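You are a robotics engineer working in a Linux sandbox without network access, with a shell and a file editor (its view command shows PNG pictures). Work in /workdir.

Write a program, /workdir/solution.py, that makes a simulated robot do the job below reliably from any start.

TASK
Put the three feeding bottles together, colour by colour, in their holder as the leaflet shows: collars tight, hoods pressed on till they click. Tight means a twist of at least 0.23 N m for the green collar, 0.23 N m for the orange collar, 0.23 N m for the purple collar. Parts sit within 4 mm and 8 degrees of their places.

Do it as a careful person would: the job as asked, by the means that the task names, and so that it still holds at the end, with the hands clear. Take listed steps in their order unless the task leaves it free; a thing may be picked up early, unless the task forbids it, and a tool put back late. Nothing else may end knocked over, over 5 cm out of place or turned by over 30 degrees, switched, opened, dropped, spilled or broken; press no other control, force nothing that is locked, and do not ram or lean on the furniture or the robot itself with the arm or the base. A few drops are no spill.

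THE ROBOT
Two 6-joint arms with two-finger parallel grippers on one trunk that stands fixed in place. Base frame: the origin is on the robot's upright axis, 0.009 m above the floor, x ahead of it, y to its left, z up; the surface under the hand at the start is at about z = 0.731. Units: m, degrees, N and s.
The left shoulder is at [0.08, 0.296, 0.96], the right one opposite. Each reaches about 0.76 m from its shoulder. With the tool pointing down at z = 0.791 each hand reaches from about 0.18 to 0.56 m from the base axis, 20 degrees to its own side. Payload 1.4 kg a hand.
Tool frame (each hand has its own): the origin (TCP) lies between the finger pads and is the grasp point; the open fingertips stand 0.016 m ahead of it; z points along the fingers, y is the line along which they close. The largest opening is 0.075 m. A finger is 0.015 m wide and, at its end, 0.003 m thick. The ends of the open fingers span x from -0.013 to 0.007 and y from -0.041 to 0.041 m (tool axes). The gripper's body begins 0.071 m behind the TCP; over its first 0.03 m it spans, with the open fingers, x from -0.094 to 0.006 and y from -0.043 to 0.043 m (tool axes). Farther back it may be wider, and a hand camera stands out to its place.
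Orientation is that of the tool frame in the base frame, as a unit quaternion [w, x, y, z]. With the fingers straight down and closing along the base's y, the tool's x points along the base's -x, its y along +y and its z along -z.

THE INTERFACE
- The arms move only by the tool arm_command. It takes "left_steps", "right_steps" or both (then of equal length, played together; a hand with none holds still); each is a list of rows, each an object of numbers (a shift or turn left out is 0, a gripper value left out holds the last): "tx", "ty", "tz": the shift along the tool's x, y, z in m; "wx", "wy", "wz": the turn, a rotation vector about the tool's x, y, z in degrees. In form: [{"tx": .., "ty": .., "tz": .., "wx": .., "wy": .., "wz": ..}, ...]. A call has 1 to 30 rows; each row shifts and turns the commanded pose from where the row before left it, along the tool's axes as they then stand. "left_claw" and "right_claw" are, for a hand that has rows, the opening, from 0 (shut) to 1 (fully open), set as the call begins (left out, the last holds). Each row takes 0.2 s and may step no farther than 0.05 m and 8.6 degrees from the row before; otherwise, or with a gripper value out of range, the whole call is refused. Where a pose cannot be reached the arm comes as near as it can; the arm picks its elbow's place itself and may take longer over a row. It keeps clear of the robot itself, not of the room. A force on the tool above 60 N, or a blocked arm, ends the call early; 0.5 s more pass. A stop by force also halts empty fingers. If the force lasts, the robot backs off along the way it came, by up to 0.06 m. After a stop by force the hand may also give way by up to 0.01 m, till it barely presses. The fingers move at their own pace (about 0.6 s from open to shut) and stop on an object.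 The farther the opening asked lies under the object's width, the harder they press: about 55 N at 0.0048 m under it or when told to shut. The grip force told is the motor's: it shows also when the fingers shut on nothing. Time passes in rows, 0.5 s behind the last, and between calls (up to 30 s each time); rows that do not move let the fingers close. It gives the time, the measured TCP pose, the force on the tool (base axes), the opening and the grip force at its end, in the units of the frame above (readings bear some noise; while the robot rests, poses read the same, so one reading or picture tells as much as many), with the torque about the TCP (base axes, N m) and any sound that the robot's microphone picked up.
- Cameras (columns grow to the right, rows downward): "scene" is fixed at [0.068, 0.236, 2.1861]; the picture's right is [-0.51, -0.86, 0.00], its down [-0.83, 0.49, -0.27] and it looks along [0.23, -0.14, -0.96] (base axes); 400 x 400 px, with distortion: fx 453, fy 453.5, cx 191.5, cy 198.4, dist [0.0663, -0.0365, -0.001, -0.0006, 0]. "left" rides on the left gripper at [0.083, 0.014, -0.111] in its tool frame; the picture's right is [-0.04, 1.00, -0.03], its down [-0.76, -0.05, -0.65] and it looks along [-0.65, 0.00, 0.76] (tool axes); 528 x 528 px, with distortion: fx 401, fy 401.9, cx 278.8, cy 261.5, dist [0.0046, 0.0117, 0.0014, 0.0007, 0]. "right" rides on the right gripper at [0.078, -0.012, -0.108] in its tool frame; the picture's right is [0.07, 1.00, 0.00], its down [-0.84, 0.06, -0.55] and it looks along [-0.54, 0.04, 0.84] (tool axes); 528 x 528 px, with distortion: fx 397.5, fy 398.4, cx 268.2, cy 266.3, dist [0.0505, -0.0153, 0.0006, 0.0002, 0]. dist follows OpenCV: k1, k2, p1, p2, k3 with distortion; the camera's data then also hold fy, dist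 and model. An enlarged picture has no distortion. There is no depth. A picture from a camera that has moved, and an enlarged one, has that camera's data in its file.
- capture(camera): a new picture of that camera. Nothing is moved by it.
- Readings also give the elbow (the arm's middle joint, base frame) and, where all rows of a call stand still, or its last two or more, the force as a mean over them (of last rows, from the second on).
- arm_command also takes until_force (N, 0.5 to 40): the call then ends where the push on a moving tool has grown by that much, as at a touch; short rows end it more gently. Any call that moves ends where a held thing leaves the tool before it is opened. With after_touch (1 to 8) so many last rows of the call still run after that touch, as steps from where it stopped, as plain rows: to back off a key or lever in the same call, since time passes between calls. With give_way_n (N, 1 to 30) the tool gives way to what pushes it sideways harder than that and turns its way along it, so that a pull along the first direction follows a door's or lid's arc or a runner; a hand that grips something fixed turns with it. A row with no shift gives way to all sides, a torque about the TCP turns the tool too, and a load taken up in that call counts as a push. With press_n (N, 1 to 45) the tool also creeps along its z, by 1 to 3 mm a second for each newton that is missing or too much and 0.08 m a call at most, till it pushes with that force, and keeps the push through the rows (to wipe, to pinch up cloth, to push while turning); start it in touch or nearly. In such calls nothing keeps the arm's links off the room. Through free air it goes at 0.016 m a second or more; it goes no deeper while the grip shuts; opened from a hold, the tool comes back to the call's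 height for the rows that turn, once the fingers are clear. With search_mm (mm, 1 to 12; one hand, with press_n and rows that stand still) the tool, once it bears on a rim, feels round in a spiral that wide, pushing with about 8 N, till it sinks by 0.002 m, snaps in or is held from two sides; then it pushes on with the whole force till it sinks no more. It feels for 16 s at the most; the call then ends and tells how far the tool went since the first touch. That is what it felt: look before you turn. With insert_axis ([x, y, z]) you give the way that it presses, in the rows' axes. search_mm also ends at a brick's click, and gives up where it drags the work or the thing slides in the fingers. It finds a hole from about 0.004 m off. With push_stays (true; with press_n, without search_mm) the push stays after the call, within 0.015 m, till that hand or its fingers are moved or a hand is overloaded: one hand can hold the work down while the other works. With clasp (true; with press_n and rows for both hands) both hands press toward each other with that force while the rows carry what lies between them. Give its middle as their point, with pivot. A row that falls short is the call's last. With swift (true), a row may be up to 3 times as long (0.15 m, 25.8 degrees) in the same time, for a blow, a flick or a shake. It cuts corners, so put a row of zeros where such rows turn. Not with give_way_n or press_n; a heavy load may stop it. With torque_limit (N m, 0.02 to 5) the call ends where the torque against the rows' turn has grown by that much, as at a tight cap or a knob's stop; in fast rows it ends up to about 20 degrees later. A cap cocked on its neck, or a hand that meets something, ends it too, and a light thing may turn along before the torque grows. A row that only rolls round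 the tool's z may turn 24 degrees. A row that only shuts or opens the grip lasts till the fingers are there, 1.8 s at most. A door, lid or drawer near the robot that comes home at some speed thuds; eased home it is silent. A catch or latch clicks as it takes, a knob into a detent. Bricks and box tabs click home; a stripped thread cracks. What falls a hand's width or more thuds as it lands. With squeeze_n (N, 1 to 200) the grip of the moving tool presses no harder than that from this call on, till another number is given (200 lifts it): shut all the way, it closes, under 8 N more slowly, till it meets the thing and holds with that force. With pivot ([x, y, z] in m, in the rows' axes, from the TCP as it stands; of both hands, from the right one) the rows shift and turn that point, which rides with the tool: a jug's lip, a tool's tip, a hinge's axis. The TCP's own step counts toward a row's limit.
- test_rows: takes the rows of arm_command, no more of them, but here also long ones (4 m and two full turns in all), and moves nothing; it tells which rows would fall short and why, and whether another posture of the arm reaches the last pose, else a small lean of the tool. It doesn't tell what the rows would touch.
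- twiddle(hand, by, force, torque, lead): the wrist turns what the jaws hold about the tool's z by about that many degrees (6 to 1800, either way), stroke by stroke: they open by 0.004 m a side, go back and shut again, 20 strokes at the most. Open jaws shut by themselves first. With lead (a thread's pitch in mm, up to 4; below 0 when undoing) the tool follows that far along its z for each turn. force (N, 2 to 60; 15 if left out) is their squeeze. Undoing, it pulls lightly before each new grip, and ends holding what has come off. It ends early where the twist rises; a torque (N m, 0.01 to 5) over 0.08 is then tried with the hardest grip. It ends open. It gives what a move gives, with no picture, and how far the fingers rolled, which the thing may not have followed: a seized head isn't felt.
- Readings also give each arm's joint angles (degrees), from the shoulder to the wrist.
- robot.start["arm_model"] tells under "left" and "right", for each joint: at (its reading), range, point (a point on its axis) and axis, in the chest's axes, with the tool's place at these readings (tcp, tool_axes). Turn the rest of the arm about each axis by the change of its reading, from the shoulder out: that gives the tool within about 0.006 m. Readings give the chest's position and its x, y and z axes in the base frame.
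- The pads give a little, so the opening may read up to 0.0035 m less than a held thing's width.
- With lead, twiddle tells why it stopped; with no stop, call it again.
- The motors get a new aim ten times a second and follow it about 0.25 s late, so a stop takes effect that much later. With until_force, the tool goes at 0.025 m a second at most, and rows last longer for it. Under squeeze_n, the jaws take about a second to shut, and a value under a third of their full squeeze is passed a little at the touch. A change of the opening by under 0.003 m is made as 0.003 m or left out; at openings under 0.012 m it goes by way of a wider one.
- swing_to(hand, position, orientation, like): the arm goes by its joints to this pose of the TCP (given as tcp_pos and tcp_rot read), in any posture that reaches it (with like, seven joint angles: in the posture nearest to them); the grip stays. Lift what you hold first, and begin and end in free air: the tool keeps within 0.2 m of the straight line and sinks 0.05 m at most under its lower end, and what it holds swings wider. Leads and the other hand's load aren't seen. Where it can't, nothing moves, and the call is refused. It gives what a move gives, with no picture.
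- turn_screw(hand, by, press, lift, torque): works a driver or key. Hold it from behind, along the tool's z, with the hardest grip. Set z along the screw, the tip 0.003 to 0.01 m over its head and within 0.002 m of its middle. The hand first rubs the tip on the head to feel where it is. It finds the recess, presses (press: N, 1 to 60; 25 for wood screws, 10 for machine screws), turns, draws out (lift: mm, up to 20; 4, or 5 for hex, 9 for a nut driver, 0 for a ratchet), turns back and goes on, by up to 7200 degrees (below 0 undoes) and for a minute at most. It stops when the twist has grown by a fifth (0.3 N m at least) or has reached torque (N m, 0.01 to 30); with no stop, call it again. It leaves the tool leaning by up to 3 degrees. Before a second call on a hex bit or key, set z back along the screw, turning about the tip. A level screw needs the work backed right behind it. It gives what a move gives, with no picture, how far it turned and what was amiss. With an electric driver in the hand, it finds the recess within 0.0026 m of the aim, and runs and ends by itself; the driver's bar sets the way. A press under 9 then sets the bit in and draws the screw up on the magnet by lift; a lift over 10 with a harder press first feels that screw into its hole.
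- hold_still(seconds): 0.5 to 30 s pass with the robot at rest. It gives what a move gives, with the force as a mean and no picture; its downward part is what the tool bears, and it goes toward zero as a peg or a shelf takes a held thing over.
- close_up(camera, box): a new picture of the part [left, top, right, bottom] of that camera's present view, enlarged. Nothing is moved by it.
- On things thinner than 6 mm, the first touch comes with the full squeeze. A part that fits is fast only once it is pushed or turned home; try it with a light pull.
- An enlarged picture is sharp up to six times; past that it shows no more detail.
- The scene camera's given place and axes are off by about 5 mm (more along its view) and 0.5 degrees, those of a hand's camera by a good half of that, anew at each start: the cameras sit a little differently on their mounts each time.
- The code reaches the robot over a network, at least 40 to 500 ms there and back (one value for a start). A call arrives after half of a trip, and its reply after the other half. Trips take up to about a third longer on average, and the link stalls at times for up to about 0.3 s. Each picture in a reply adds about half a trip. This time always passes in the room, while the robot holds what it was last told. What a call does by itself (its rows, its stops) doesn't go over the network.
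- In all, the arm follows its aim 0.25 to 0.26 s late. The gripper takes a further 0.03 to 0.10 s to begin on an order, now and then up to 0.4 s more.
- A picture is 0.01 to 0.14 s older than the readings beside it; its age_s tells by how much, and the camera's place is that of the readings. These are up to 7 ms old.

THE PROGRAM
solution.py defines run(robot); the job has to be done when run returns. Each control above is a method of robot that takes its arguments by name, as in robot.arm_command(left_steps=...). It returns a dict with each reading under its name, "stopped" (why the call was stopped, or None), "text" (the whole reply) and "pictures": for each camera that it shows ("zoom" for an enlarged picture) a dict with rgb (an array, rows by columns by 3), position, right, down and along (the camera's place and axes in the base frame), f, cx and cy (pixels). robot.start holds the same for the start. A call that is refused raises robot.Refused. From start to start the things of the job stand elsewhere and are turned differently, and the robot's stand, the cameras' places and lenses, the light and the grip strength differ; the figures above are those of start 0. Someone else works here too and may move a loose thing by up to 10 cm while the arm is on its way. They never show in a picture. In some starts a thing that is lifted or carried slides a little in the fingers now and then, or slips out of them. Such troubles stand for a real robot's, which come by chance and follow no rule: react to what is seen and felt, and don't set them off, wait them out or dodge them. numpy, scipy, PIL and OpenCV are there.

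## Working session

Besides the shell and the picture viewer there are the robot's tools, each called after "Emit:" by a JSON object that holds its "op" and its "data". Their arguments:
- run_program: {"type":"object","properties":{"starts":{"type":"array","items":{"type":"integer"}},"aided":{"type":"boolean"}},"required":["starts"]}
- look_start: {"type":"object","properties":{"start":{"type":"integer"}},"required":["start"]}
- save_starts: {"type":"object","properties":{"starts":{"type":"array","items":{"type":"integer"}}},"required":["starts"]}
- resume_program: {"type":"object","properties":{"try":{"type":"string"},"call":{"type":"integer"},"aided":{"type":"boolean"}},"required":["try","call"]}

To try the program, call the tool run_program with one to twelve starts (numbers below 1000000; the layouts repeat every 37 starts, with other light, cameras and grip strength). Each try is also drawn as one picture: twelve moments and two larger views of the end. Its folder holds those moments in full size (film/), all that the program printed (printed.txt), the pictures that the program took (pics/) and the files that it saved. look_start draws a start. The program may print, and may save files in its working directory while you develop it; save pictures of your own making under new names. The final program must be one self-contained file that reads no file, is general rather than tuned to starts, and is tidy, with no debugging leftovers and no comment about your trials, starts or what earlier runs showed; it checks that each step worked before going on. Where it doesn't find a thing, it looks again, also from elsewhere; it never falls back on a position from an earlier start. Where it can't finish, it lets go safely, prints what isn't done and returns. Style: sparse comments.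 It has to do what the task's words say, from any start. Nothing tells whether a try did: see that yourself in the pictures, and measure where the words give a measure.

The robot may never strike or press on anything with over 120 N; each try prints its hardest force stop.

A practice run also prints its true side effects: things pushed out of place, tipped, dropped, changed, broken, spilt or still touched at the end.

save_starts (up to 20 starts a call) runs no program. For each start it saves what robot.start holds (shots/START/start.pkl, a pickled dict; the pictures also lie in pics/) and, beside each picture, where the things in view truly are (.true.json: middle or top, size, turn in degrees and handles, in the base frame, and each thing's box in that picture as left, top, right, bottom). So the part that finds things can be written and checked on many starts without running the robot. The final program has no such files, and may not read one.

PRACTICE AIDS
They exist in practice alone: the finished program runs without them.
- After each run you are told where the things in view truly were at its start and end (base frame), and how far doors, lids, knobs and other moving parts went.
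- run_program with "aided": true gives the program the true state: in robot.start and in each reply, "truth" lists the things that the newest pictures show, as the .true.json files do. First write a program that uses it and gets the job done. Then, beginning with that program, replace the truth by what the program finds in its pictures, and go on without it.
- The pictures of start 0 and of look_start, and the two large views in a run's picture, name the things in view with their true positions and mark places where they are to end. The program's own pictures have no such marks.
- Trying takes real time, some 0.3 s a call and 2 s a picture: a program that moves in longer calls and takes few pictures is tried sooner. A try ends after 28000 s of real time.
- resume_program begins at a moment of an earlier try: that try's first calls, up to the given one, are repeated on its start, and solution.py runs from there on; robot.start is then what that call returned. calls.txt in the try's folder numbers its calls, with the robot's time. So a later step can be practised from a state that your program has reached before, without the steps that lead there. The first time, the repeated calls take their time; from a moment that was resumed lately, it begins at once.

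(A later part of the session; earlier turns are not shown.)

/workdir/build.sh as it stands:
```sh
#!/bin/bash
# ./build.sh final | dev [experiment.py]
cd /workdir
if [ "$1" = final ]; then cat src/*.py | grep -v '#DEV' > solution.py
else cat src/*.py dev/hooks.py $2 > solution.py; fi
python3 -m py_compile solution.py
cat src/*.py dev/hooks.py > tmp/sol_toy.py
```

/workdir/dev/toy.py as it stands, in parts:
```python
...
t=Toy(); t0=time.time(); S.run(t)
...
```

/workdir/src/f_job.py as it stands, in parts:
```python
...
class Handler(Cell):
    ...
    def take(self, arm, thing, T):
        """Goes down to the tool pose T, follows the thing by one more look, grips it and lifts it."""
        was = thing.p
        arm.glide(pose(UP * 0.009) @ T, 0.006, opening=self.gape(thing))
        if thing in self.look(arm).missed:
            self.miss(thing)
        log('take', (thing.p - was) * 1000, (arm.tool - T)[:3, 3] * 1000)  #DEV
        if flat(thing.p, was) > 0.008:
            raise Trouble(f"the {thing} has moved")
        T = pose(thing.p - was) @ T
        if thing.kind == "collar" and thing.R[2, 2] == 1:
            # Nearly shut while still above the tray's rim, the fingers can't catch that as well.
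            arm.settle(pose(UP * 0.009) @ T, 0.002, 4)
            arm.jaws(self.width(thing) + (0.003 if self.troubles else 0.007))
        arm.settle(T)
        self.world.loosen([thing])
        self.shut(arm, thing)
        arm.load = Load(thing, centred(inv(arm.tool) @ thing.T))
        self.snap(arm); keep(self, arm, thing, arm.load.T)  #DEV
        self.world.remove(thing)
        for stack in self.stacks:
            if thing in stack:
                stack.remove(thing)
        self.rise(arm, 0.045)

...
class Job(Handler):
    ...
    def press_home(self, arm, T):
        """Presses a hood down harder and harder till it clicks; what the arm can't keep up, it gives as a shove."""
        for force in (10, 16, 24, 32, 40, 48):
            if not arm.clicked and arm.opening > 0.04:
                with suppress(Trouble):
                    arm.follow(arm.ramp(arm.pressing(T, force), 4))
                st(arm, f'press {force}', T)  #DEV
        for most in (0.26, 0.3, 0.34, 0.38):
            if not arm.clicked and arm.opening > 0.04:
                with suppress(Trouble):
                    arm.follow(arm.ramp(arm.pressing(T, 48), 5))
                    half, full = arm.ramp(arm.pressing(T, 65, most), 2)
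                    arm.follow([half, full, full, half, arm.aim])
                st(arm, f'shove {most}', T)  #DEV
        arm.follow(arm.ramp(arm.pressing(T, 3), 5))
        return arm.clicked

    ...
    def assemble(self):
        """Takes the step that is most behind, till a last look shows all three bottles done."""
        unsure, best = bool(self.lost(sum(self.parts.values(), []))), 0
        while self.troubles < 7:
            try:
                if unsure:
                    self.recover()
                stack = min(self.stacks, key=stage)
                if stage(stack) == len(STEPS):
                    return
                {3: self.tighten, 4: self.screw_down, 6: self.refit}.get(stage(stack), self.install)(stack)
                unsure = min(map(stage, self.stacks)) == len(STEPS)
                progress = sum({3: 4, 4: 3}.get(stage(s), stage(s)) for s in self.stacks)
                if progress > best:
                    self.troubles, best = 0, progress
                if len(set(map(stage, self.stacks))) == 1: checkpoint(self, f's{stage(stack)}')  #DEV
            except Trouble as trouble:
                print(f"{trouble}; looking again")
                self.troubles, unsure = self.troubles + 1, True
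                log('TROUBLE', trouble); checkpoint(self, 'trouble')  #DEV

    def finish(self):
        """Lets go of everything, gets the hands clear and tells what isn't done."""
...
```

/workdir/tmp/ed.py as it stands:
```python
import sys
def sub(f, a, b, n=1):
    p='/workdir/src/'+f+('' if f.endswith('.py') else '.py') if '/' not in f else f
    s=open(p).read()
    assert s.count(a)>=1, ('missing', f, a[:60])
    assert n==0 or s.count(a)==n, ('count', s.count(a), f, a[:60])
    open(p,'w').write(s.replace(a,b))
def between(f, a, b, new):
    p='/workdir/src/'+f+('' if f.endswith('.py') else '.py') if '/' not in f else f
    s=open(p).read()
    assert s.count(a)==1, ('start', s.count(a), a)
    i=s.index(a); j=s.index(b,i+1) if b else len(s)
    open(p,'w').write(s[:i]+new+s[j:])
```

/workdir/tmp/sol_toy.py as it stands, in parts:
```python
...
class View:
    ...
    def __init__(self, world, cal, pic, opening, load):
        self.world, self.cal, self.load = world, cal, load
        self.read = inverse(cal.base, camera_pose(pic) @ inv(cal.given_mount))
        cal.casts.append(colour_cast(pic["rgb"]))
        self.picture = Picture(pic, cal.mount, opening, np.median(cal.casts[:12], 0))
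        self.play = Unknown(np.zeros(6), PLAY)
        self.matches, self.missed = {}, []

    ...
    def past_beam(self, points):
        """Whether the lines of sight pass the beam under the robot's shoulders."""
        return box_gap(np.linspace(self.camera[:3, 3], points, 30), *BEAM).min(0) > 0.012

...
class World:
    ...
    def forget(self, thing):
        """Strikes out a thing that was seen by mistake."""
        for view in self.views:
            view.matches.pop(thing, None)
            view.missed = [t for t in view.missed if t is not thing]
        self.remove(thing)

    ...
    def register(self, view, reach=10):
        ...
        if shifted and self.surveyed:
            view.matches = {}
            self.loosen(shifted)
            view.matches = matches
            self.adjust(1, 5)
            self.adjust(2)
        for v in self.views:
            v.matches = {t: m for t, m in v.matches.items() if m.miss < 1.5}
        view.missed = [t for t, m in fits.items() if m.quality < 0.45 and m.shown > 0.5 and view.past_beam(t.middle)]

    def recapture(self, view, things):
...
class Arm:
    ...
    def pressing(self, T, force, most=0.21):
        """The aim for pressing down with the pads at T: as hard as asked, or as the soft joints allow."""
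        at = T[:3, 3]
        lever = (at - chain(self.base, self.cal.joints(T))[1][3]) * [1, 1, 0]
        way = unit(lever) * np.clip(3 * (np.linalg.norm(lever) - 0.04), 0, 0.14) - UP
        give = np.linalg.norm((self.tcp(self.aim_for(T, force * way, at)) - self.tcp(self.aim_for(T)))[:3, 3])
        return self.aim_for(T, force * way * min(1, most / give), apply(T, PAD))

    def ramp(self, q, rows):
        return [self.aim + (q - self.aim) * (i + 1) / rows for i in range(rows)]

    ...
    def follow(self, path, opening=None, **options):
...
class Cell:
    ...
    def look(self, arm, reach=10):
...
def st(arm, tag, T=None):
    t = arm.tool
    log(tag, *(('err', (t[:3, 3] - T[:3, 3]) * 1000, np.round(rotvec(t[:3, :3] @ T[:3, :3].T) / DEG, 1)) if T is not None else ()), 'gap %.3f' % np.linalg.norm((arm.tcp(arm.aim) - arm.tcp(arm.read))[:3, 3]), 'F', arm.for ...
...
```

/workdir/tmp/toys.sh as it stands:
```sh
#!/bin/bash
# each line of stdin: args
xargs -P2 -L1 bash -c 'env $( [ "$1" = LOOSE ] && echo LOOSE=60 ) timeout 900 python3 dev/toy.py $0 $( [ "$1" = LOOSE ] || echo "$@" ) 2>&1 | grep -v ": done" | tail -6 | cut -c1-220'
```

```bash
cd /workdir; grep -n "looking again\|done" runs/044_start34/printed.txt runs/046_start4/printed.txt runs/046_start14/printed.txt | cut -c1-220; cat TR; ls runs/044_start34 | head -30
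```

```text
runs/044_start34/printed.txt:1:the purple collar wasn't gripped right; looking again
runs/044_start34/printed.txt:2:the purple collar isn't where it was; looking again
runs/044_start34/printed.txt:3:the right arm was stopped (stopped in row 4 (right hand): the arm was blocked; the commanded pose is now the measured one); looking again
runs/044_start34/printed.txt:4:the left arm was stopped (stopped in row 4 (left hand): the arm was blocked; the commanded pose is now the measured one); looking again
runs/044_start34/printed.txt:5:the orange hood isn't where it was; looking again
runs/044_start34/printed.txt:6:the orange hood can't be found; looking again
runs/044_start34/printed.txt:7:the orange hood can't be found; looking again
runs/044_start34/printed.txt:8:the left arm can't get there with the orange hood; looking again
runs/044_start34/printed.txt:9:the left arm can't get there with the orange hood; looking again
runs/044_start34/printed.txt:10:green: done
runs/044_start34/printed.txt:11:orange: not done, its hood isn't on
runs/044_start34/printed.txt:12:purple: not done, its hood isn't on
runs/046_start4/printed.txt:1:the green hood doesn't seem to sit right; looking again
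runs/046_start4/printed.txt:2:the green hood isn't where it was; looking again
runs/046_start4/printed.txt:3:green: done
runs/046_start4/printed.txt:4:orange: done
runs/046_start4/printed.txt:5:purple: done
runs/046_start14/printed.txt:1:the purple collar isn't where it was; looking again
runs/046_start14/printed.txt:2:the green hood isn't where it was; looking again
runs/046_start14/printed.txt:3:green: done
runs/046_start14/printed.txt:4:orange: done
runs/046_start14/printed.txt:5:purple: done
#!/bin/bash
# ./TR run k before after [pattern]: log round the k-th trouble
n=$(./L $1 | grep TROUBLE | sed -n "$2p" | sed 's/^\[\([0-9]*\).*/\1/'); ./T $1 $((n-$3)) $((n+$4)) "${5:-CHECKPOINT}"
calls.pkl
calls.txt
ck_1167_trouble.pkl
ck_1347_trouble.pkl
ck_141_s1.pkl
ck_1594_trouble.pkl
ck_1645_trouble.pkl
ck_1667_trouble.pkl
ck_216_s2.pkl
ck_279_trouble.pkl
ck_303_trouble.pkl
ck_353_s4.pkl
ck_64_survey.pkl
ck_680_s5.pkl
ck_751_trouble.pkl
ck_814_trouble.pkl
film
film.png
kept.pkl
log.txt
pics
printed.txt
solution.py
```

```bash
cd /workdir; ./L 046_start4 2>/dev/null | grep -n "press\|shove" | head -14 | cut -c1-260; echo; ./L 046_start14 | grep "press\|shove" | head -12 | cut -c1-260; cat L
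```

```text
486:[702 1951.1] press 10 err [0.149 0.436 0.527] [-0.2 0. -0.2] gap 0.081 F [2. 0.7 12.1] M [-0.1 0.22 0.04] open 48.8 55.9
487:[703 1953.0] press 16 err [-2.03 -0.7 -2.11] [-0.5 0.3 -0.3] gap 0.126 F [-0.2 -0.1 15.9] M [-0.09 0.24 0.05] open 48.8 56.4
488:[704 1954.8] press 24 err [-4.5 -1.9 -7.2] [-1.1 0.7 -0.2] gap 0.182 F [-0.6 -1.6 21.9] M [-0.12 0.27 0.04] open 48.8 55.7
489:[705 1956.6] press 32 err [-4.3 -3.2 -12.1] [-1.5 1.1 -0.1] gap 0.201 F [0.7 -0.8 23.4] M [-0.06 0.34 -0.04] open 48.8 56.1
490:[706 1958.5] press 40 err [-4.6 -3.5 -14.4] [-1.6 1.2 -0.3] gap 0.205 F [-0.4 -1.4 24.9] M [-0.15 0.25 -0.02] open 48.8 56.0
491:[707 1960.2] press 48 err [-5.4 -2.9 -14.7] [-1.6 1.2 -0.1] gap 0.211 F [-1.6 0. 24.6] M [-0.12 0.26 -0.01] open 48.8 55.1
492:[709 1964.1] shove 0.26 err [-2.4 -2.1 -17.] [-1.4 0.7 -0.2] gap 0.211 F [-1.9 -0.3 24.4] M [-0.29 -0.11 -0.04] open 48.8 55.9
493:[711 1968.2] shove 0.3 err [-1.5 -1. -17.8] [-1.2 0.4 0.] gap 0.211 F [0.8 2.6 24.1] M [-0.18 -0.02 0.02] open 48.8 55.7
495:[715 1974.5] shove 0.34 err [3. 4.98 -0.13] [1.6 -2. -0.] gap 0.006 F [2.1 1.7 1.4] M [-0.03 -0.02 0.01] open 48.8 56.1
497:[719 1980.8] shove 0.38 err [0.6 3.95 -0.25] [1. -1.5 0.3] gap 0.013 F [3.7 3.2 3.8] M [-0.04 0.12 0.01] open 48.8 56.3
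590:[844 2277.9] press 10 err [-0.6 0.37 -1.74] [0.1 0.3 -0.1] gap 0.030 F [-0.4 -0.5 5.9] M [0.01 0.01 0.] open 48.8 54.1
591:[845 2279.7] press 16 err [-1.29 -0.22 -3.2] [-0. 0.5 -0.3] gap 0.050 F [-0.4 0.5 11.8] M [0. -0.02 0.] open 48.8 54.2
593:[846 2281.5] press 24 err [-1.8 0.4 -5.7] [0.1 0.8 -0.2] gap 0.075 F [-0.7 0.4 19.1] M [0.12 0.08 0.06] open 48.8 53.9
622:[883 2392.6] press 10 err [-2.14 -1.8 -2.6] [-0.2 0.5 0.1] gap 0.057 F [-2.4 -1.8 6.4] M [-0.05 0.03 0.] open 49.4 56.1

[668 1564.3] press 10 err [-1.73 0.34 -0.45] [-0. 0.3 -0.2] gap 0.053 F [-0.1 0.4 5.8] M [-0.06 -0.12 0.01] open 51.3 51.7
[669 1565.8] press 16 err [-3.58 0.48 -2.73] [0.1 0.9 -0.2] gap 0.083 F [-0.3 0. 12.3] M [-0.1 -0.11 -0.02] open 51.3 52.0
[670 1567.2] press 24 err [-6.7 1.2 -9.] [0.5 2. -0.2] gap 0.121 F [-0.4 -0.3 16.3] M [-0.13 -0.16 0.] open 51.3 51.7
[671 1568.7] press 32 err [-8.8 0.6 -11.2] [0.4 2.5 -0.3] gap 0.160 F [-0.3 0.4 23.5] M [-0.13 -0.22 0.] open 51.3 52.4
[674 1572.3] press 40 err [-1.12 0.23 1.72] [-0. 0.2 -0.3] gap 0.004 F [0. 0.6 2.1] M [0. 0.02 0.03] open 51.3 51.7
[677 1576.0] press 48 err [-1.62 0.14 1.43] [-0. 0.2 -0.3] gap 0.002 F [0.2 0.6 0.9] M [-0.03 -0.03 0.] open 51.3 52.3
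[680 1579.9] shove 0.26 err [-2.11 -0.43 1.33] [0. 0.2 -0.3] gap 0.001 F [-0.7 -0.6 1.3] M [-0.02 0.01 0.02] open 51.3 52.0
[683 1583.8] shove 0.3 err [-1.62 0.13 1.42] [-0.2 0.2 -0.3] gap 0.003 F [0.1 0.2 1.6] M [-0.01 -0.04 0.01] open 51.3 52.0
[686 1587.6] shove 0.34 err [-1.42 0.34 1.32] [-0. 0.2 -0.2] gap 0.004 F [0.2 0.7 1.4] M [-0.02 -0.01 0.03] open 51.3 52.3
[689 1591.5] shove 0.38 err [-2. 0.14 1.31] [-0.2 0.1 -0.2] gap 0.002 F [0.5 0.2 2.1] M [0. -0.03 -0.03] open 51.3 51.9
[723 1677.5] press 10 err [-1.25 -1.26 -2.8] [-0.4 0.6 -0.2] gap 0.055 F [-1. -0.7 6.7] M [0.06 -0.07 0.02] open 50.6 51.6
[724 1679.0] press 16 err [-2.22 -1.08 -4.79] [-0.5 0.7 -0.1] gap 0.090 F [-0.8 -1.3 13.] M [-0.01 -0.01 0.] open 50.6 51.9
#!/bin/bash
cut -c1-260 /workdir/runs/$1/log.txt | sed "s/  */ /g; s/'//g; s/name: //; s/centre: //; s/\[ /[/g; s/ \]/]/g"
```

```bash
cd /workdir; cp -r src tmp/src_v7; cd tmp; cat > e50.py <<'EOF'
from ed import *
sub('c_world', "self.matches, self.missed = {}, []", "self.matches, self.missed = {}, {}")
sub('c_world', "            view.missed = [t for t in view.missed if t is not thing]\n", "            view.missed.pop(thing, None)\n")
sub('c_world', "        view.missed = [t for t, m in fits.items() if m.quality < 0.45 and m.shown > 0.5 and view.past_beam(t.middle)]\n",
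    "        view.missed = {t: m.quality for t, m in fits.items()\n                       if m.quality < 0.45 and m.shown > 0.5 and view.past_beam(t.middle)}\n")
sub('f_job', "        if thing in self.look(arm).missed:\n", "        if self.look(arm).missed.get(thing, 1) < 0.3:\n")
between('f_job', "        for force in (10, 16, 24, 32, 40, 48):\n", "        arm.follow(arm.ramp(arm.pressing(T, 3), 5))", '''        stalls = 0
        for force, shove in [(f, 0) for f in (10, 16, 24, 32, 40, 48)] + [(48, s) for s in (0.26, 0.3, 0.34, 0.38)]:
            if arm.clicked or arm.opening < 0.04 or stalls == 2:
                break
            try:
                arm.follow(arm.ramp(arm.pressing(T, force), 5 if shove else 4))
                if shove and not arm.clicked:
                    half, full = arm.ramp(arm.pressing(T, 65, shove), 2)
                    arm.follow([half, full, full, half, arm.aim])
            except Trouble:
                stalls += 1
            st(arm, f'shove {shove}' if shove else f'press {force}', T)  #DEV
''')
sub('f_job', '''    except Trouble as trouble:
        print(trouble)
    job.finish()''', '''    except (Trouble, robot.Refused) as trouble:
        print(trouble)
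    finally:
        job.finish()''')
EOF
python3 e50.py; cd ..; ./build.sh dev; printf '%s\n' 28 1 4 14 | tmp/toys.sh
```

```text
toy ['28'] OK hits 0 clock 1342 real 68 unused []
toy ['1'] OK hits 0 clock 1351 real 69 unused []
toy ['4'] OK hits 0 clock 1388 real 69 unused []
toy ['14'] OK hits 0 clock 1362 real 69 unused []
```

```bash
cd /workdir; cat src/b_vision.py
```

```text
# ---------------------------------------------------------------- outlines in pictures

class Shape:
    """A solid of revolution at nominal size; its profile (radius, height in mm) runs up the outside."""

    def __init__(self, profile, painted=None, creases=()):
        self.p = p = np.array(profile, float) / 1000
        self.radius, self.height = p.max(0)
        self.middle = UP * self.height / 2
        self.solid = cv2.fillPoly(np.zeros((720, 200), np.uint8), [np.int32(np.round(p * 5000 + [0, 10]))], 1)
        self.d = d = unit(np.diff(p, axis=0))
        self.n = n = d[:, ::-1] * [1, -1]
        faces = np.arange(len(d))
        self.paint = np.isin(faces, faces if painted is None else painted)
        self.painted = np.outer((p[:-1, 1] + p[1:, 1])[self.paint] / 2, UP)
        self.crease = np.isin(faces, creases)
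        self.convex = (n * np.roll(d, 1, 0)).sum(1) > 0.01
        counts = np.maximum(1, np.linalg.norm(np.diff(p, axis=0), axis=1) / 0.002).astype(int)
        self.along = np.concatenate([i + (np.arange(m) + 0.5) / m for i, m in enumerate(counts)])
        self.around = np.array([(i, a) for i in faces[1:]
                                for a in np.linspace(0, 2 * np.pi, int(p[i, 0] * 3000), endpoint=False)])

    def depth(self, R):
        """How far the lowest point lies under the middle in the attitude R."""
        return (self.p[:, 0] * np.hypot(*R[:2, 2]) - (self.p[:, 1] - self.height / 2) * R[2, 2]).max()

    def inside(self, X):
        return self.solid[np.clip(X[..., 2] * 5000 + 10.5, 0, 719).astype(int),
                          np.clip(np.hypot(X[..., 0], X[..., 1]) * 5000 + 0.5, 0, 199).astype(int)] > 0

    def blocks(self, X, D):
        return self.inside(X + np.arange(0.001, 0.08, 0.001)[:, None, None] * D).any(0)

    @staticmethod
    def spun(rz, angle):
        return np.c_[rz[:, 0] * np.cos(angle), rz[:, 0] * np.sin(angle), rz[:, 1]]

    def points(self, at, angle):
        return self.spun(np.array([np.interp(at, np.arange(len(self.p)), v) for v in self.p.T]).T, angle)

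    def outline(self, eye):
        """Visible edge points, their outward normals across the view, and which of them bound the colour."""
        rho, n = np.hypot(*eye[:2]), self.n
        k = n[:, 1] * (eye[2] - self.p[:-1, 1]) - n[:, 0] * self.p[:-1, 0]
        flank = np.repeat(self.along[(np.abs(k) < n[:, 0] * rho)[self.along.astype(int)]], 2)
        f = flank.astype(int)
        fa = np.arccos(-k[f] / n[f, 0] / rho) * (-1) ** np.arange(len(f))
        i, a = self.around[:, 0].astype(int), self.around[:, 1]
        below, above = (n[j, 0] * rho * np.cos(a) + k[j] > 0 for j in (i - 1, i))
        rim = (below != above) & self.convex[i]
        border = (below & above) * (1 * self.paint[i - 1] - self.paint[i])
        keep = rim | (border != 0) | (below & above & self.crease[i])
        paint = np.r_[self.paint[f], (rim & self.paint[i - below] | (border != 0))[keep]]
        i, border = i[keep], np.r_[0 * f, border[keep]]
        at, a = np.r_[flank, i], np.r_[fa, a[keep]] + np.arctan2(eye[1], eye[0])
        X = self.points(at, a)
        N = self.spun(np.r_[n[f], unit(n[i - 1] + n[i])], a)
        D = unit(eye - X)
        M = unit(np.cross(D, np.r_[self.spun(self.d[f], a[:len(f)]), np.cross(UP, X[len(f):])]))
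        M *= np.sign(np.where(border, M[:, 2] * border, (M * N).sum(1)))[:, None]
        shown = ~self.blocks(X + 0.0005 * N, D)
        paint &= (border != 0) | ~self.blocks(X + 0.0012 * M, -D)
        self.last = np.c_[at, a][shown]  #DEV
        return X[shown], M[shown], paint[shown]

    def skin(self, eye):
        """Points spread over the visible coloured surface, and the area that each shows."""
        at = self.along[self.paint[self.along.astype(int)]]
        at, a = np.repeat(at, 12), np.arange(12 * len(at)) * 0.53
        X, N = self.points(at, a), self.spun(self.n[at.astype(int)], a)
        area = (unit(eye - X) * N).sum(1) * np.hypot(X[:, 0], X[:, 1])
        shown = (area > 0) & ~self.blocks(X + 0.0005 * N, unit(eye - X))
        return X[shown], area[shown]


SHAPES = {
    "ring": Shape([(28, 0), (32, 0), (32, 22), (30.5, 22), (25.5, 19), (25.5, 0), (28, 0)], creases=(2, 4)),
    "bottle": Shape([(0, 0), (23.2, 0), (25, 1.8), (25, 54), (25, 71.9), (25, 73.7), (19.1, 84.2), (19.1, 100),
                     (15.9, 100), (15.9, 85), (0, 85)], painted=(3,), creases=(8,)),
    "nipple": Shape([(0, 0), (13, 0), (13, 4), (18.5, 4), (18.5, 6), (12.8, 6), (12.8, 17), (12.2, 21), (10.5, 24.4),
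                     (7.9, 26.8), (5, 27.8), (5.6, 35), (4.8, 39.8), (0, 41.4)]),
    "collar": Shape([(22, 0), (24.2, 0), (24.2, 14.4), (21.5, 14.4), (21.5, 20), (13.3, 20), (13.3, 15), (20, 15),
                     (20, 0), (22, 0)], creases=(4, 5, 8)),
    "hood": Shape([(0, 0), (24.05, 0), (24.05, 37.7), (23.7, 39.8), (22.8, 41.6), (20.5, 43.1), (10, 44.7), (0, 45.3)]),
    CLOSED: Shape([(0, 0), (23.2, 0), (25, 1.8), (25, 54), (25, 71.9), (25, 73.7), (19.1, 84.2), (19.1, 88), (24.2, 88),
                   (24.2, 102.4), (21.5, 102.4), (21.5, 108), (13, 108), (13, 113), (12.2, 117), (10.5, 120.4),
                   (7.9, 122.8), (5, 123.8), (5.6, 131), (4.8, 135.8), (0, 137.4)], painted=(3, 7, 8, 9, 10, 11),
                  creases=(11,)),
}
KEYS = {"green": (-1, 0.95, 0.05), "orange": (0.9, -0.45, -0.45), "purple": (0.3, -1.25, 0.95),
        "cream": (0.9, 0.4, -1.3)}
FINGER = np.array([(0.007, 0, 0.016), (0.007, 0.003, 0.016), (-0.007, 0, 0.016), (-0.007, 0.003, 0.016),
                   (0.008, 0, -0.06), (0.008, 0.025, -0.055), (-0.095, 0, -0.05), (-0.095, 0.025, -0.055)])
FINGERTIP = np.array([0.007, 0.0012, 0.0145])


def keyed(rgb, colour):
    """How strongly pixels show a colour, whatever their brightness."""
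    return np.log(rgb + 12) @ np.float32(KEYS[colour])


def colour_cast(rgb):
    """The tint of the whitest tenth of a picture."""
    px = np.float32(rgb[:400:3, ::3]).reshape(-1, 3)
    px = px[px.max(1) < 250]
    white = px[px.min(1) >= np.percentile(px.min(1), 90)].mean(0) / [0.95, 1, 0.99]
    return np.clip(white / white.mean(), 0.85, 1.15)


def camera_pose(pic):
    return pose(pic["position"], rot(rotvec(np.array([pic["right"], pic["down"], pic["along"]]).T)))


class Match:
    """A shape fitted to a picture: pose T in the camera frame, edge points X and their planes of sight N."""

    def __init__(self, T, X=(), N=(), w=(), quality=0.0, shown=0.0):
        self.T, self.X, self.N, self.w, self.quality, self.shown = T, X, N, w, quality, shown


class Picture:
    """A hand camera's picture. Poses here are in its frame, with lengths divided by the set's scale."""

    def __init__(self, pic, mount, opening, cast):
        self.img = np.float32(pic["rgb"] / cast)
        self.size = np.array(self.img.shape[1::-1])
        self.f = np.array([pic["f"], pic.get("fy", pic["f"])])
        self.c = np.array([pic["cx"], pic["cy"]])
        self.dist = np.array(pic.get("dist", np.zeros(5)), float)
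        self.slopes, self.warp = {}, np.eye(3)
        self.free = np.ones(self.img.shape[:2], np.uint8)
        body = [(x, y, z) for x in (0.004, -0.09) for y in (-0.06, 0.06) for z in (-0.058, -0.1)]
        for part in (body, FINGER + [0, opening / 2, 0], (FINGER + [0, opening / 2, 0]) * [1, -1, 1]):
            cv2.fillConvexPoly(self.free, cv2.convexHull(np.int32(self.project(apply(inv(mount), part)))), 0)
        self.free = cv2.erode(self.free, np.ones((9, 9), np.uint8), borderValue=0)

    def squashed(self, direction, to):
        """The same picture, for fitting a thing that is squashed along a direction."""
        picture = copy.copy(self)
        picture.warp = np.eye(3) + (to - 1) * np.outer(direction, direction)
        return picture

    def project(self, x):
        x = x @ self.warp
        u, v = np.moveaxis(x[..., :2] / np.maximum(x[..., 2:], 1e-3), -1, 0)
        k1, k2, p1, p2, k3 = self.dist
        r = np.minimum(u * u + v * v, 1.3)
        g = 1 + r * (k1 + r * (k2 + r * k3)) + 2 * np.clip(p1 * v + p2 * u, -0.01, 0.01)
        return np.stack([u * g + p2 * r, v * g + p1 * r], -1) * self.f + self.c

    def rays(self, px):
        x = np.c_[(px - self.c) / self.f, np.ones(len(px))]
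        for _ in range(4):
            x[:, :2] += (px - self.project(x)) / self.f / np.diag(self.warp)[:2]
        return unit(x)

    def at(self, image, px):
        u, v = np.clip(np.round(px), 0, self.size - 1).astype(int).T
        return image[v, u]

    def visible(self, shape, T, others=()):
        """The outline less what the fingers, the frame and other things hide, and the share that is left."""
        X, M, paint = shape.outline(inv(T)[:3, 3])
        x, m = apply(T, X), M @ T[:3, :3].T
        ok = self.open_to(x, others)
        self.last = shape.last[ok]  #DEV
        return X[ok], x[ok], m[ok], paint[ok], ok.mean() if len(ok) else 0.0

    def open_to(self, x, others):
        ok = (x[:, 2] > 0.03) & (self.at(self.free, self.project(x)) > 0)
        d, far = unit(x), np.linalg.norm(x, axis=1)
        for shape, T in others:
            c, r = apply(T, shape.middle), np.hypot(shape.radius, shape.height / 2)
            near = ok & (np.linalg.norm(np.cross(d, c), axis=1) < r)
            if near.any():
                t = np.minimum(d[near] @ c + np.arange(-r, r, 0.002)[:, None], far[near] - 0.003)
                ok[near] = ~shape.inside(apply(inv(T), t[..., None] * d[near])).any(0)
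        return ok

    def scores(self, shape, colour, T, reach, others=()):
        """How well the outline fits when shifted by up to reach steps of two pixels."""
        _, x, m, paint, shown = self.visible(shape, T, others)
        colour = colour if paint.sum() >= 12 else None
        if colour not in self.slopes:
            K = cv2.GaussianBlur(keyed(self.img, colour) if colour else np.log(self.img + 12), (0, 0), 2.5 if colour else 2)
            g = np.stack(np.gradient(np.atleast_3d(K), axis=(1, 0)), -1)[::2, ::2]
            g = np.take_along_axis(g, (g * g).sum(3, keepdims=True).argmax(2)[..., None], 2)[:, :, 0]
            g = g * self.free[::2, ::2, None] * -6
            self.slopes[colour] = np.pad(g / (np.linalg.norm(g, axis=2, keepdims=True) + 0.1),
                                         ((80, 80), (80, 80), (0, 0)))
        x, m = (x[paint][::2], m[paint][::2]) if colour else (x[::2], m[::2])
        px = self.project(x)
        total = np.zeros((2 * reach + 1,) * 2, np.float32)
        for (u, v), n in zip(np.round(px / 2).astype(int) + 80, np.float32(unit(self.project(x + 1e-4 * m) - px))):
            across = self.slopes[colour][v - reach:v + reach + 1, u - reach:u + reach + 1] @ n
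            total += (np.maximum(across, 0) if colour else 0.8 * np.abs(across)) ** 3
        return total / max(len(x), 20) * min(1, shown / 0.6)

    def shift(self, x, by):
        """The turn about the camera that shifts the point x in the picture."""
        return pose(R=rot(swing(unit(x), self.rays(self.project(x)[None] + by)[0])))

    def peaks(self, shape, colour, T, reach, others=(), count=1):
        S = self.scores(shape, colour, T, reach, others)
        for _ in range(count):
            _, score, _, where = cv2.minMaxLoc(S)
            cv2.circle(S, where, 8, 0, -1)
            c = apply(T, shape.middle)
            yield score, pose(apply(self.shift(c, 2 * (np.array(where) - reach)), c) - c) @ T

    def edges(self, shape, colour, T, reach, others):
        """For each outline point, the best edge within reach pixels across it."""
        X, x, m, paint, shown = self.visible(shape, T, others)
        if len(X) < 12:
            return None
        px, tangent = self.project(x), unit(np.cross(m, x))
        t = unit(self.project(x + 1e-4 * tangent) - px)
        n = t[:, ::-1] * [-1, 1]
        k = np.arange(-reach - 4, reach + 4.1, 0.5)
        line = px[:, None] + k[:, None] * n[:, None]
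        rgb = sum(cv2.remap(self.img, np.float32(line + j * t[:, None]), None, cv2.INTER_LINEAR,
                            borderMode=cv2.BORDER_REPLICATE) for j in (-1, 0, 1)) / 3
        slope = gaussian_filter1d(rgb, 1.5, axis=1, order=1)
        G = 2 * np.linalg.norm(slope, axis=2)
        W = G / (G + 5)
        clear = (G > 1.7) & (np.linalg.norm(slope / (rgb + 25), axis=2) > 0.015)
        if colour and paint.sum() >= 12:
            K = uniform_filter1d(keyed(rgb, colour), 3, axis=1)
            inner, outer = np.roll(K, 4, 1), np.roll(K, -4, 1)
            own = max(np.median(K[paint].max(1)), 0.2)
            W[paint] *= (np.clip((inner - outer) / 0.2, 0, 1) * np.clip((inner / own - 0.3) / 0.25, 0, 1))[paint]
            clear = W > 0.15
        W *= (G >= np.roll(G, 1, 1)) & (G > np.roll(G, -1, 1)) & (np.abs(k) <= reach)
        i, j = np.arange(len(W)), np.argmax(W * np.exp(-0.5 * (k / reach) ** 2), 1).clip(1, len(k) - 2)
        a, b, c = G[i, j - 1], G[i, j], G[i, j + 1]
        found = k[j] + np.clip(0.25 * (c - a) / np.maximum(2 * b - a - c, 1e-3), -0.5, 0.5)
        N = unit(np.cross(self.rays(px + found[:, None] * n), tangent))
        return X, N, W[i, j], clear[i, j] & (W[i, j] > 0), paint, shown

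    def misses(self, match, T):
        """Pixel misses of a match's edges at the pose T, and their slopes by shift and turn."""
        x = match.X @ T[:3, :3].T
        per = self.f[0] / np.linalg.norm(x + T[:3, 3], axis=1)
        return (match.N * (x + T[:3, 3])).sum(1) * per, np.c_[match.N, np.cross(x, match.N)] * per[:, None]

    def trace(self, shape, colour, T, others, lean, reaches):
        """Draws the pose onto the edges (of a colour, or any); lean is how far the given axis may be off."""
        axis = T[:3, 2]
        for reach in reaches:
            found = self.edges(shape, colour, T, reach, others)
            if found is None:
                return Match(T)
            X, N, strength, clear, paint, shown = found
            match = Match(T, X, N, shown=shown)
            match.idx = self.last  #DEV
            for _ in range(4):
                r, J = self.misses(match, T)
                match.w = strength ** 2 / (1 + (r / (0.3 * reach)) ** 2) ** 2
                H, g = normal_equations(J, r, match.w)
                H += np.diag([1e4] * 3 + [lean ** -2] * 3)
                H[3:, 3:] += 1e8 * np.outer(T[:3, 2], T[:3, 2])
                g[3:] += swing(axis, T[:3, 2]) / lean ** 2
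                step = -np.linalg.solve(H, g)
                match.T = T = pose(T[:3, 3] + step[:3], rot(step[3:]) @ T[:3, :3])
        good = clear & (np.abs(self.misses(match, T)[0]) < 1.2)
        match.quality = np.average(good, weights=1 + paint) ** (1 if colour and paint.sum() >= 12 else 2)
        match.good = good  #DEV
        return match

    def coloured(self, shape, colour, T, others):
        """The share of a shape's coloured surface that shows the colour."""
        skin, area = shape.skin(inv(T)[:3, 3])
        ok = self.open_to(apply(T, skin), others)
        if ok.sum() < 8:
            return 1.0
        K = keyed(self.at(self.img, self.project(apply(T, skin[ok]))), colour)
        return np.average(K > 0.35 * max(np.percentile(K, 70), 0.2 if colour == "cream" else 0.4), weights=area[ok])

    def fit(self, shape, colour, T, others=(), lean=0.01, reaches=(6, 4, 2.5, 2)):
        """A match by the edges of the colour or, before a ground of like colour, by plain edges."""
        best = Match(T, quality=-1)
        for key in dict.fromkeys((colour, None)):
            match = self.trace(shape, key, T, others, lean, reaches)
            match.quality *= self.coloured(shape, colour, match.T, others) if colour else 1
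            best = max(best, match, key=lambda m: m.quality)
            if best.quality > 0.75:
                break
        return best

    def find(self, shape, colour, T, reach, others=(), lean=0.01):
        """The best match within reach pixels of a pose."""
        guesses = [T] + [G for key in dict.fromkeys((colour, None))
                         for _, G in self.peaks(shape, key, T, min(int(reach / 2), 78), others, 2)]
        return max((self.fit(shape, colour, G, others, lean) for G in guesses),
                   key=lambda m: m.quality * min(1, m.shown / 0.4))

    def fingertips(self, mount, opening):
        """The shift of the camera on its mount that the two fingertips show, and how surely."""
        dark = np.log(cv2.GaussianBlur(self.img, (0, 0), 0.7).max(2) + 15)
        rays, sure, half = [], [], opening / 2 + FINGERTIP[1]
        for side in (1, -1):
            corners = np.array([(0, 0, 0), (0, -1.2, 0), (0, 1.2, 0), (0, 4, -14), (-12, 3, -14), (-12, -1.2, 0)])
            px = self.project(apply(inv(mount), (FINGERTIP + [0, opening / 2, 0] + corners / 1000) * [1, side, 1]))
            hull = cv2.convexHull(np.int32((px - px[0] + [14.5, 9.5]) * 8))
            mask = cv2.resize(cv2.fillConvexPoly(np.ones((192, 232), np.float32), hull, 0), (29, 24),
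                              interpolation=cv2.INTER_AREA)
            patch = cv2.getRectSubPix(dark, (89, 84), (px[0, 0], px[0, 1] + 2.5))
            S = cv2.matchTemplate(patch, cv2.GaussianBlur(mask, (0, 0), 1), cv2.TM_CCOEFF_NORMED)
            _, score, _, where = cv2.minMaxLoc(cv2.resize(S, None, fx=5, fy=5, interpolation=cv2.INTER_CUBIC))
            rays.append(mount[:3, :3] @ self.rays(px[:1] - 30 + (np.array(where) - 2) / 5)[0])
            sure.append(score)
        far = np.linalg.lstsq(np.c_[rays[0], -rays[1]], [0, 2 * half, 0], rcond=None)[0]
        return FINGERTIP * [1, 0, 1] - mount[:3, 3] - far @ rays / 2, min(sure)


def normal_equations(J, r, w):
    """Of a weighted edge fit, allowing for a blur that swells or shrinks the whole outline a little."""
    mean, total = w @ J, w.sum() + 1 / 0.25 ** 2
    return J.T @ (J * w[:, None]) - np.outer(mean, mean) / total, J.T @ (w * r) - mean * (w @ r) / total
```

```bash
cd /workdir; ./build.sh final; wc solution.py; cat > tmp/unused.py <<'EOF'
import ast, collections, builtins
src=open('/workdir/solution.py').read(); t=ast.parse(src)
st=collections.Counter(); ld=collections.Counter(); defs=set()
for n in ast.walk(t):
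    if isinstance(n, ast.Attribute): (st if isinstance(n.ctx, ast.Store) else ld)[n.attr]+=1
    if isinstance(n, ast.Name): (st if isinstance(n.ctx, ast.Store) else ld)[n.id]+=1
    if isinstance(n,(ast.FunctionDef,ast.ClassDef)): st[n.name]+=1
    if isinstance(n, ast.arg): st[n.arg]+=1
    if isinstance(n, ast.alias): st[(n.asname or n.name)]+=1
    if isinstance(n, ast.ExceptHandler) and n.name: st[n.name]+=1
print('never read', [k for k in st if not ld[k]])
print('undefined', {n.id for n in ast.walk(t) if isinstance(n, ast.Name) and not st[n.id] and not hasattr(builtins,n.id)})
for f in ast.walk(t):
    if isinstance(f, ast.FunctionDef):
        loads={n.id for n in ast.walk(f) if isinstance(n, ast.Name) and isinstance(n.ctx, ast.Load)}
        stores={n.id for n in ast.walk(f) if isinstance(n, ast.Name) and isinstance(n.ctx, ast.Store)}|{a.arg for a in f.args.args}
        u=stores-loads-{'_'}
        if u: print(f.name,u)
print([ (i+1,len(l)) for i,l in enumerate(src.split('\n')) if len(l)>120])
EOF
python3 tmp/unused.py; grep -n "#" solution.py; grep -n "\.force\|\.reply\|ignore=()" solution.py
```

```text
 1967 12342 98357 solution.py
never read ['run', '__init__', '__str__', '_']
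undefined set()
sweep {'self'}
routes {'self'}
likeliest {'self'}
stances {'self'}
rise {'self'}
misfit {'self'}
lay_in {'self'}
hook_on {'self'}
press_home {'self'}
[(310, 124), (590, 121), (599, 123), (801, 121), (874, 126), (957, 127), (1107, 123), (1133, 125), (1166, 121), (1216, 123), (1574, 124), (1956, 122)]
22:# ---------------------------------------------------------------- geometry
68:# ---------------------------------------------------------------- kinematics
128:# ---------------------------------------------------------------- outlines in pictures
445:# ---------------------------------------------------------------- the map and the arms' true geometry
772:# ---------------------------------------------------------------- moving an arm
940:# ---------------------------------------------------------------- keeping clear
988:# ---------------------------------------------------------------- looking and getting about
990:# Bearing, distance and turn of the looks that cover an arm's side of the table.
1322:# ---------------------------------------------------------------- handling
1324:# Where and how hard a part is gripped, the height of its seat, the way down to it, and how proud it may stand there.
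1446:            # Nearly shut while still above the tray's rim, the fingers can't catch that as well.
1485:            # The size of a squashed or glossy thing tells little of its distance, so only the line of sight counts.
1599:# ---------------------------------------------------------------- the job
803:        self.force, self.moment = np.array(reply[self.name + "_force"]), np.array(reply[self.name + "_moment"])
804:        self.reply = reply
976:def gaps(world, balls, ignore=()):
1030:    def clearance(self, arm, T, opening=OPEN, ignore=(), load=None):
1053:    def go(self, arm, T, opening=None, ignore=()):
```

```bash
cd /workdir; for n in 310 590 599 801 874 957 1107 1133 1166 1216 1574 1956; do sed -n ${n}p solution.py; done; grep -n "self.go(\|\.clearance(" solution.py; cat dev/chk.py; head -5 runs/046_start1/calls.txt | cut -c1-300; ls runs/046_start1
```

```text
            K = cv2.GaussianBlur(keyed(self.img, colour) if colour else np.log(self.img + 12), (0, 0), 2.5 if colour else 2)
        return [(shape, self.seen(T)) for shape, T in [(t.shape, t.T) for t in self.world.things if t is not but] + held]
        return within & (np.linalg.norm(x, axis=1) < 0.6) & self.picture.open_to(x, self.others()) & self.past_beam(points)
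        self.read = inverse(self.base, pose(reply[self.name + "_tcp_pos"], Rotation.from_quat([x, y, z, w]).as_matrix()))
        need = max(np.linalg.norm(twist[:3]) / 0.03, np.linalg.norm(twist[3:]) / (5.3 * DEG), np.abs(b - a).max() / (8 * DEG))
    yaw, upper, fore, wrist = np.moveaxis(np.cumsum((q - ZERO)[..., :4] * [0, 1, 1, 1], -1) + q[..., :1] * [1, 0, 0, 0], -1, 0)
        ok &= low > (0.15 if self.world.bench is not None else np.where(np.hypot(T[:, 0, 3], T[:, 1, 3]) > 0.5, 0.31, 0.2))
        spots = [view.standing(t.shape, apply(match.T, t.shape.middle), level)[:3, 3] for t, view, match, level in sightings]
            yield np.r_[(arm.base + rot(UP * bearing * arm.side * DEG) @ [far, 0, 0])[:2], self.world.height(TRAY)], turn
        for arm, things in ((self.left, parts["bottle"] + parts["nipple"]), (self.right, parts["collar"] + parts["hood"])):
            ends = [(self.landing(arm, thing, held, rests), cost, T, arm) for cost, T, arm, held in starts if cost < np.inf]
            print(f"{stack[0].colour}: " + ("done" if stage(stack) == len(STEPS) else "not done, " + STEPS[stage(stack)]))
1058:            gap = self.clearance(arm, poses, max(opening or 0, arm.opening), ignore, arm.load)
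1074:            self.go(arm, T)
1106:        ok = (slack(arm.cal.joints(T)) > 2 * DEG) & (self.clearance(arm, T, load=arm.load) > 0.035)
1115:            self.go(arm, self.viewpoint(arm, *wish, **more), None if arm.load else OPEN)
1237:            self.go(arm, back)
1377:        return slack(arm.cal.joints(above)).min(0) / DEG, self.clearance(arm, above, self.gape(thing), ignore).min(0)
1414:        self.go(arm, pose(UP * (height + 0.02)) @ T, None if arm.load else self.gape(thing))
1837:        self.go(arm, at(25))
1840:        self.go(helper, hold @ pose(-UP * 0.07), OPEN)
import pickle,sys,numpy as np,re
for run in sys.argv[1:]:
    st,n0,calls=pickle.load(open(f'{run}/calls.pkl','rb')); t={}; snaps=0
    for n,k,r in calls:
        if isinstance(r,dict):
            for x in r.get('truth') or []: t[x['name']]=x
            snaps+='snap' in r['text']
    s=t['bottle holder']['size'][0]/.232; out=[]
    for c in('green','orange','purple'):
        b=t[c+' feeding bottle']['foot_top_z'][0]
        out.append('%+.1f/%+.1f'%((t[c+' collar']['foot_top_z'][0]-b-.088*s)*1000,(t[c+' hood']['foot_top_z'][0]-b-.1024*s)*1000))
    L=open(f'{run}/log.txt').read().split('\n'); w=[l.split()[4:6] for l,m in zip(L,L[1:]) if ' wring ' in l and ' wring ' not in m]
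    print(run[5:],*out,'snaps',snaps,'twist',*['/'.join(x[:4] for x in v) for v in w])
1 0.8 s swing_to
2 1.5 s swing_to
3 1.6 s test_rows
4 3.8 s arm_command
5 3.8 s test_rows
calls.pkl
calls.txt
ck_153_s1.pkl
ck_236_s2.pkl
ck_320_s4.pkl
ck_652_s5.pkl
ck_66_survey.pkl
ck_765_s7.pkl
film
film.png
kept.pkl
log.txt
pics
printed.txt
solution.py
```

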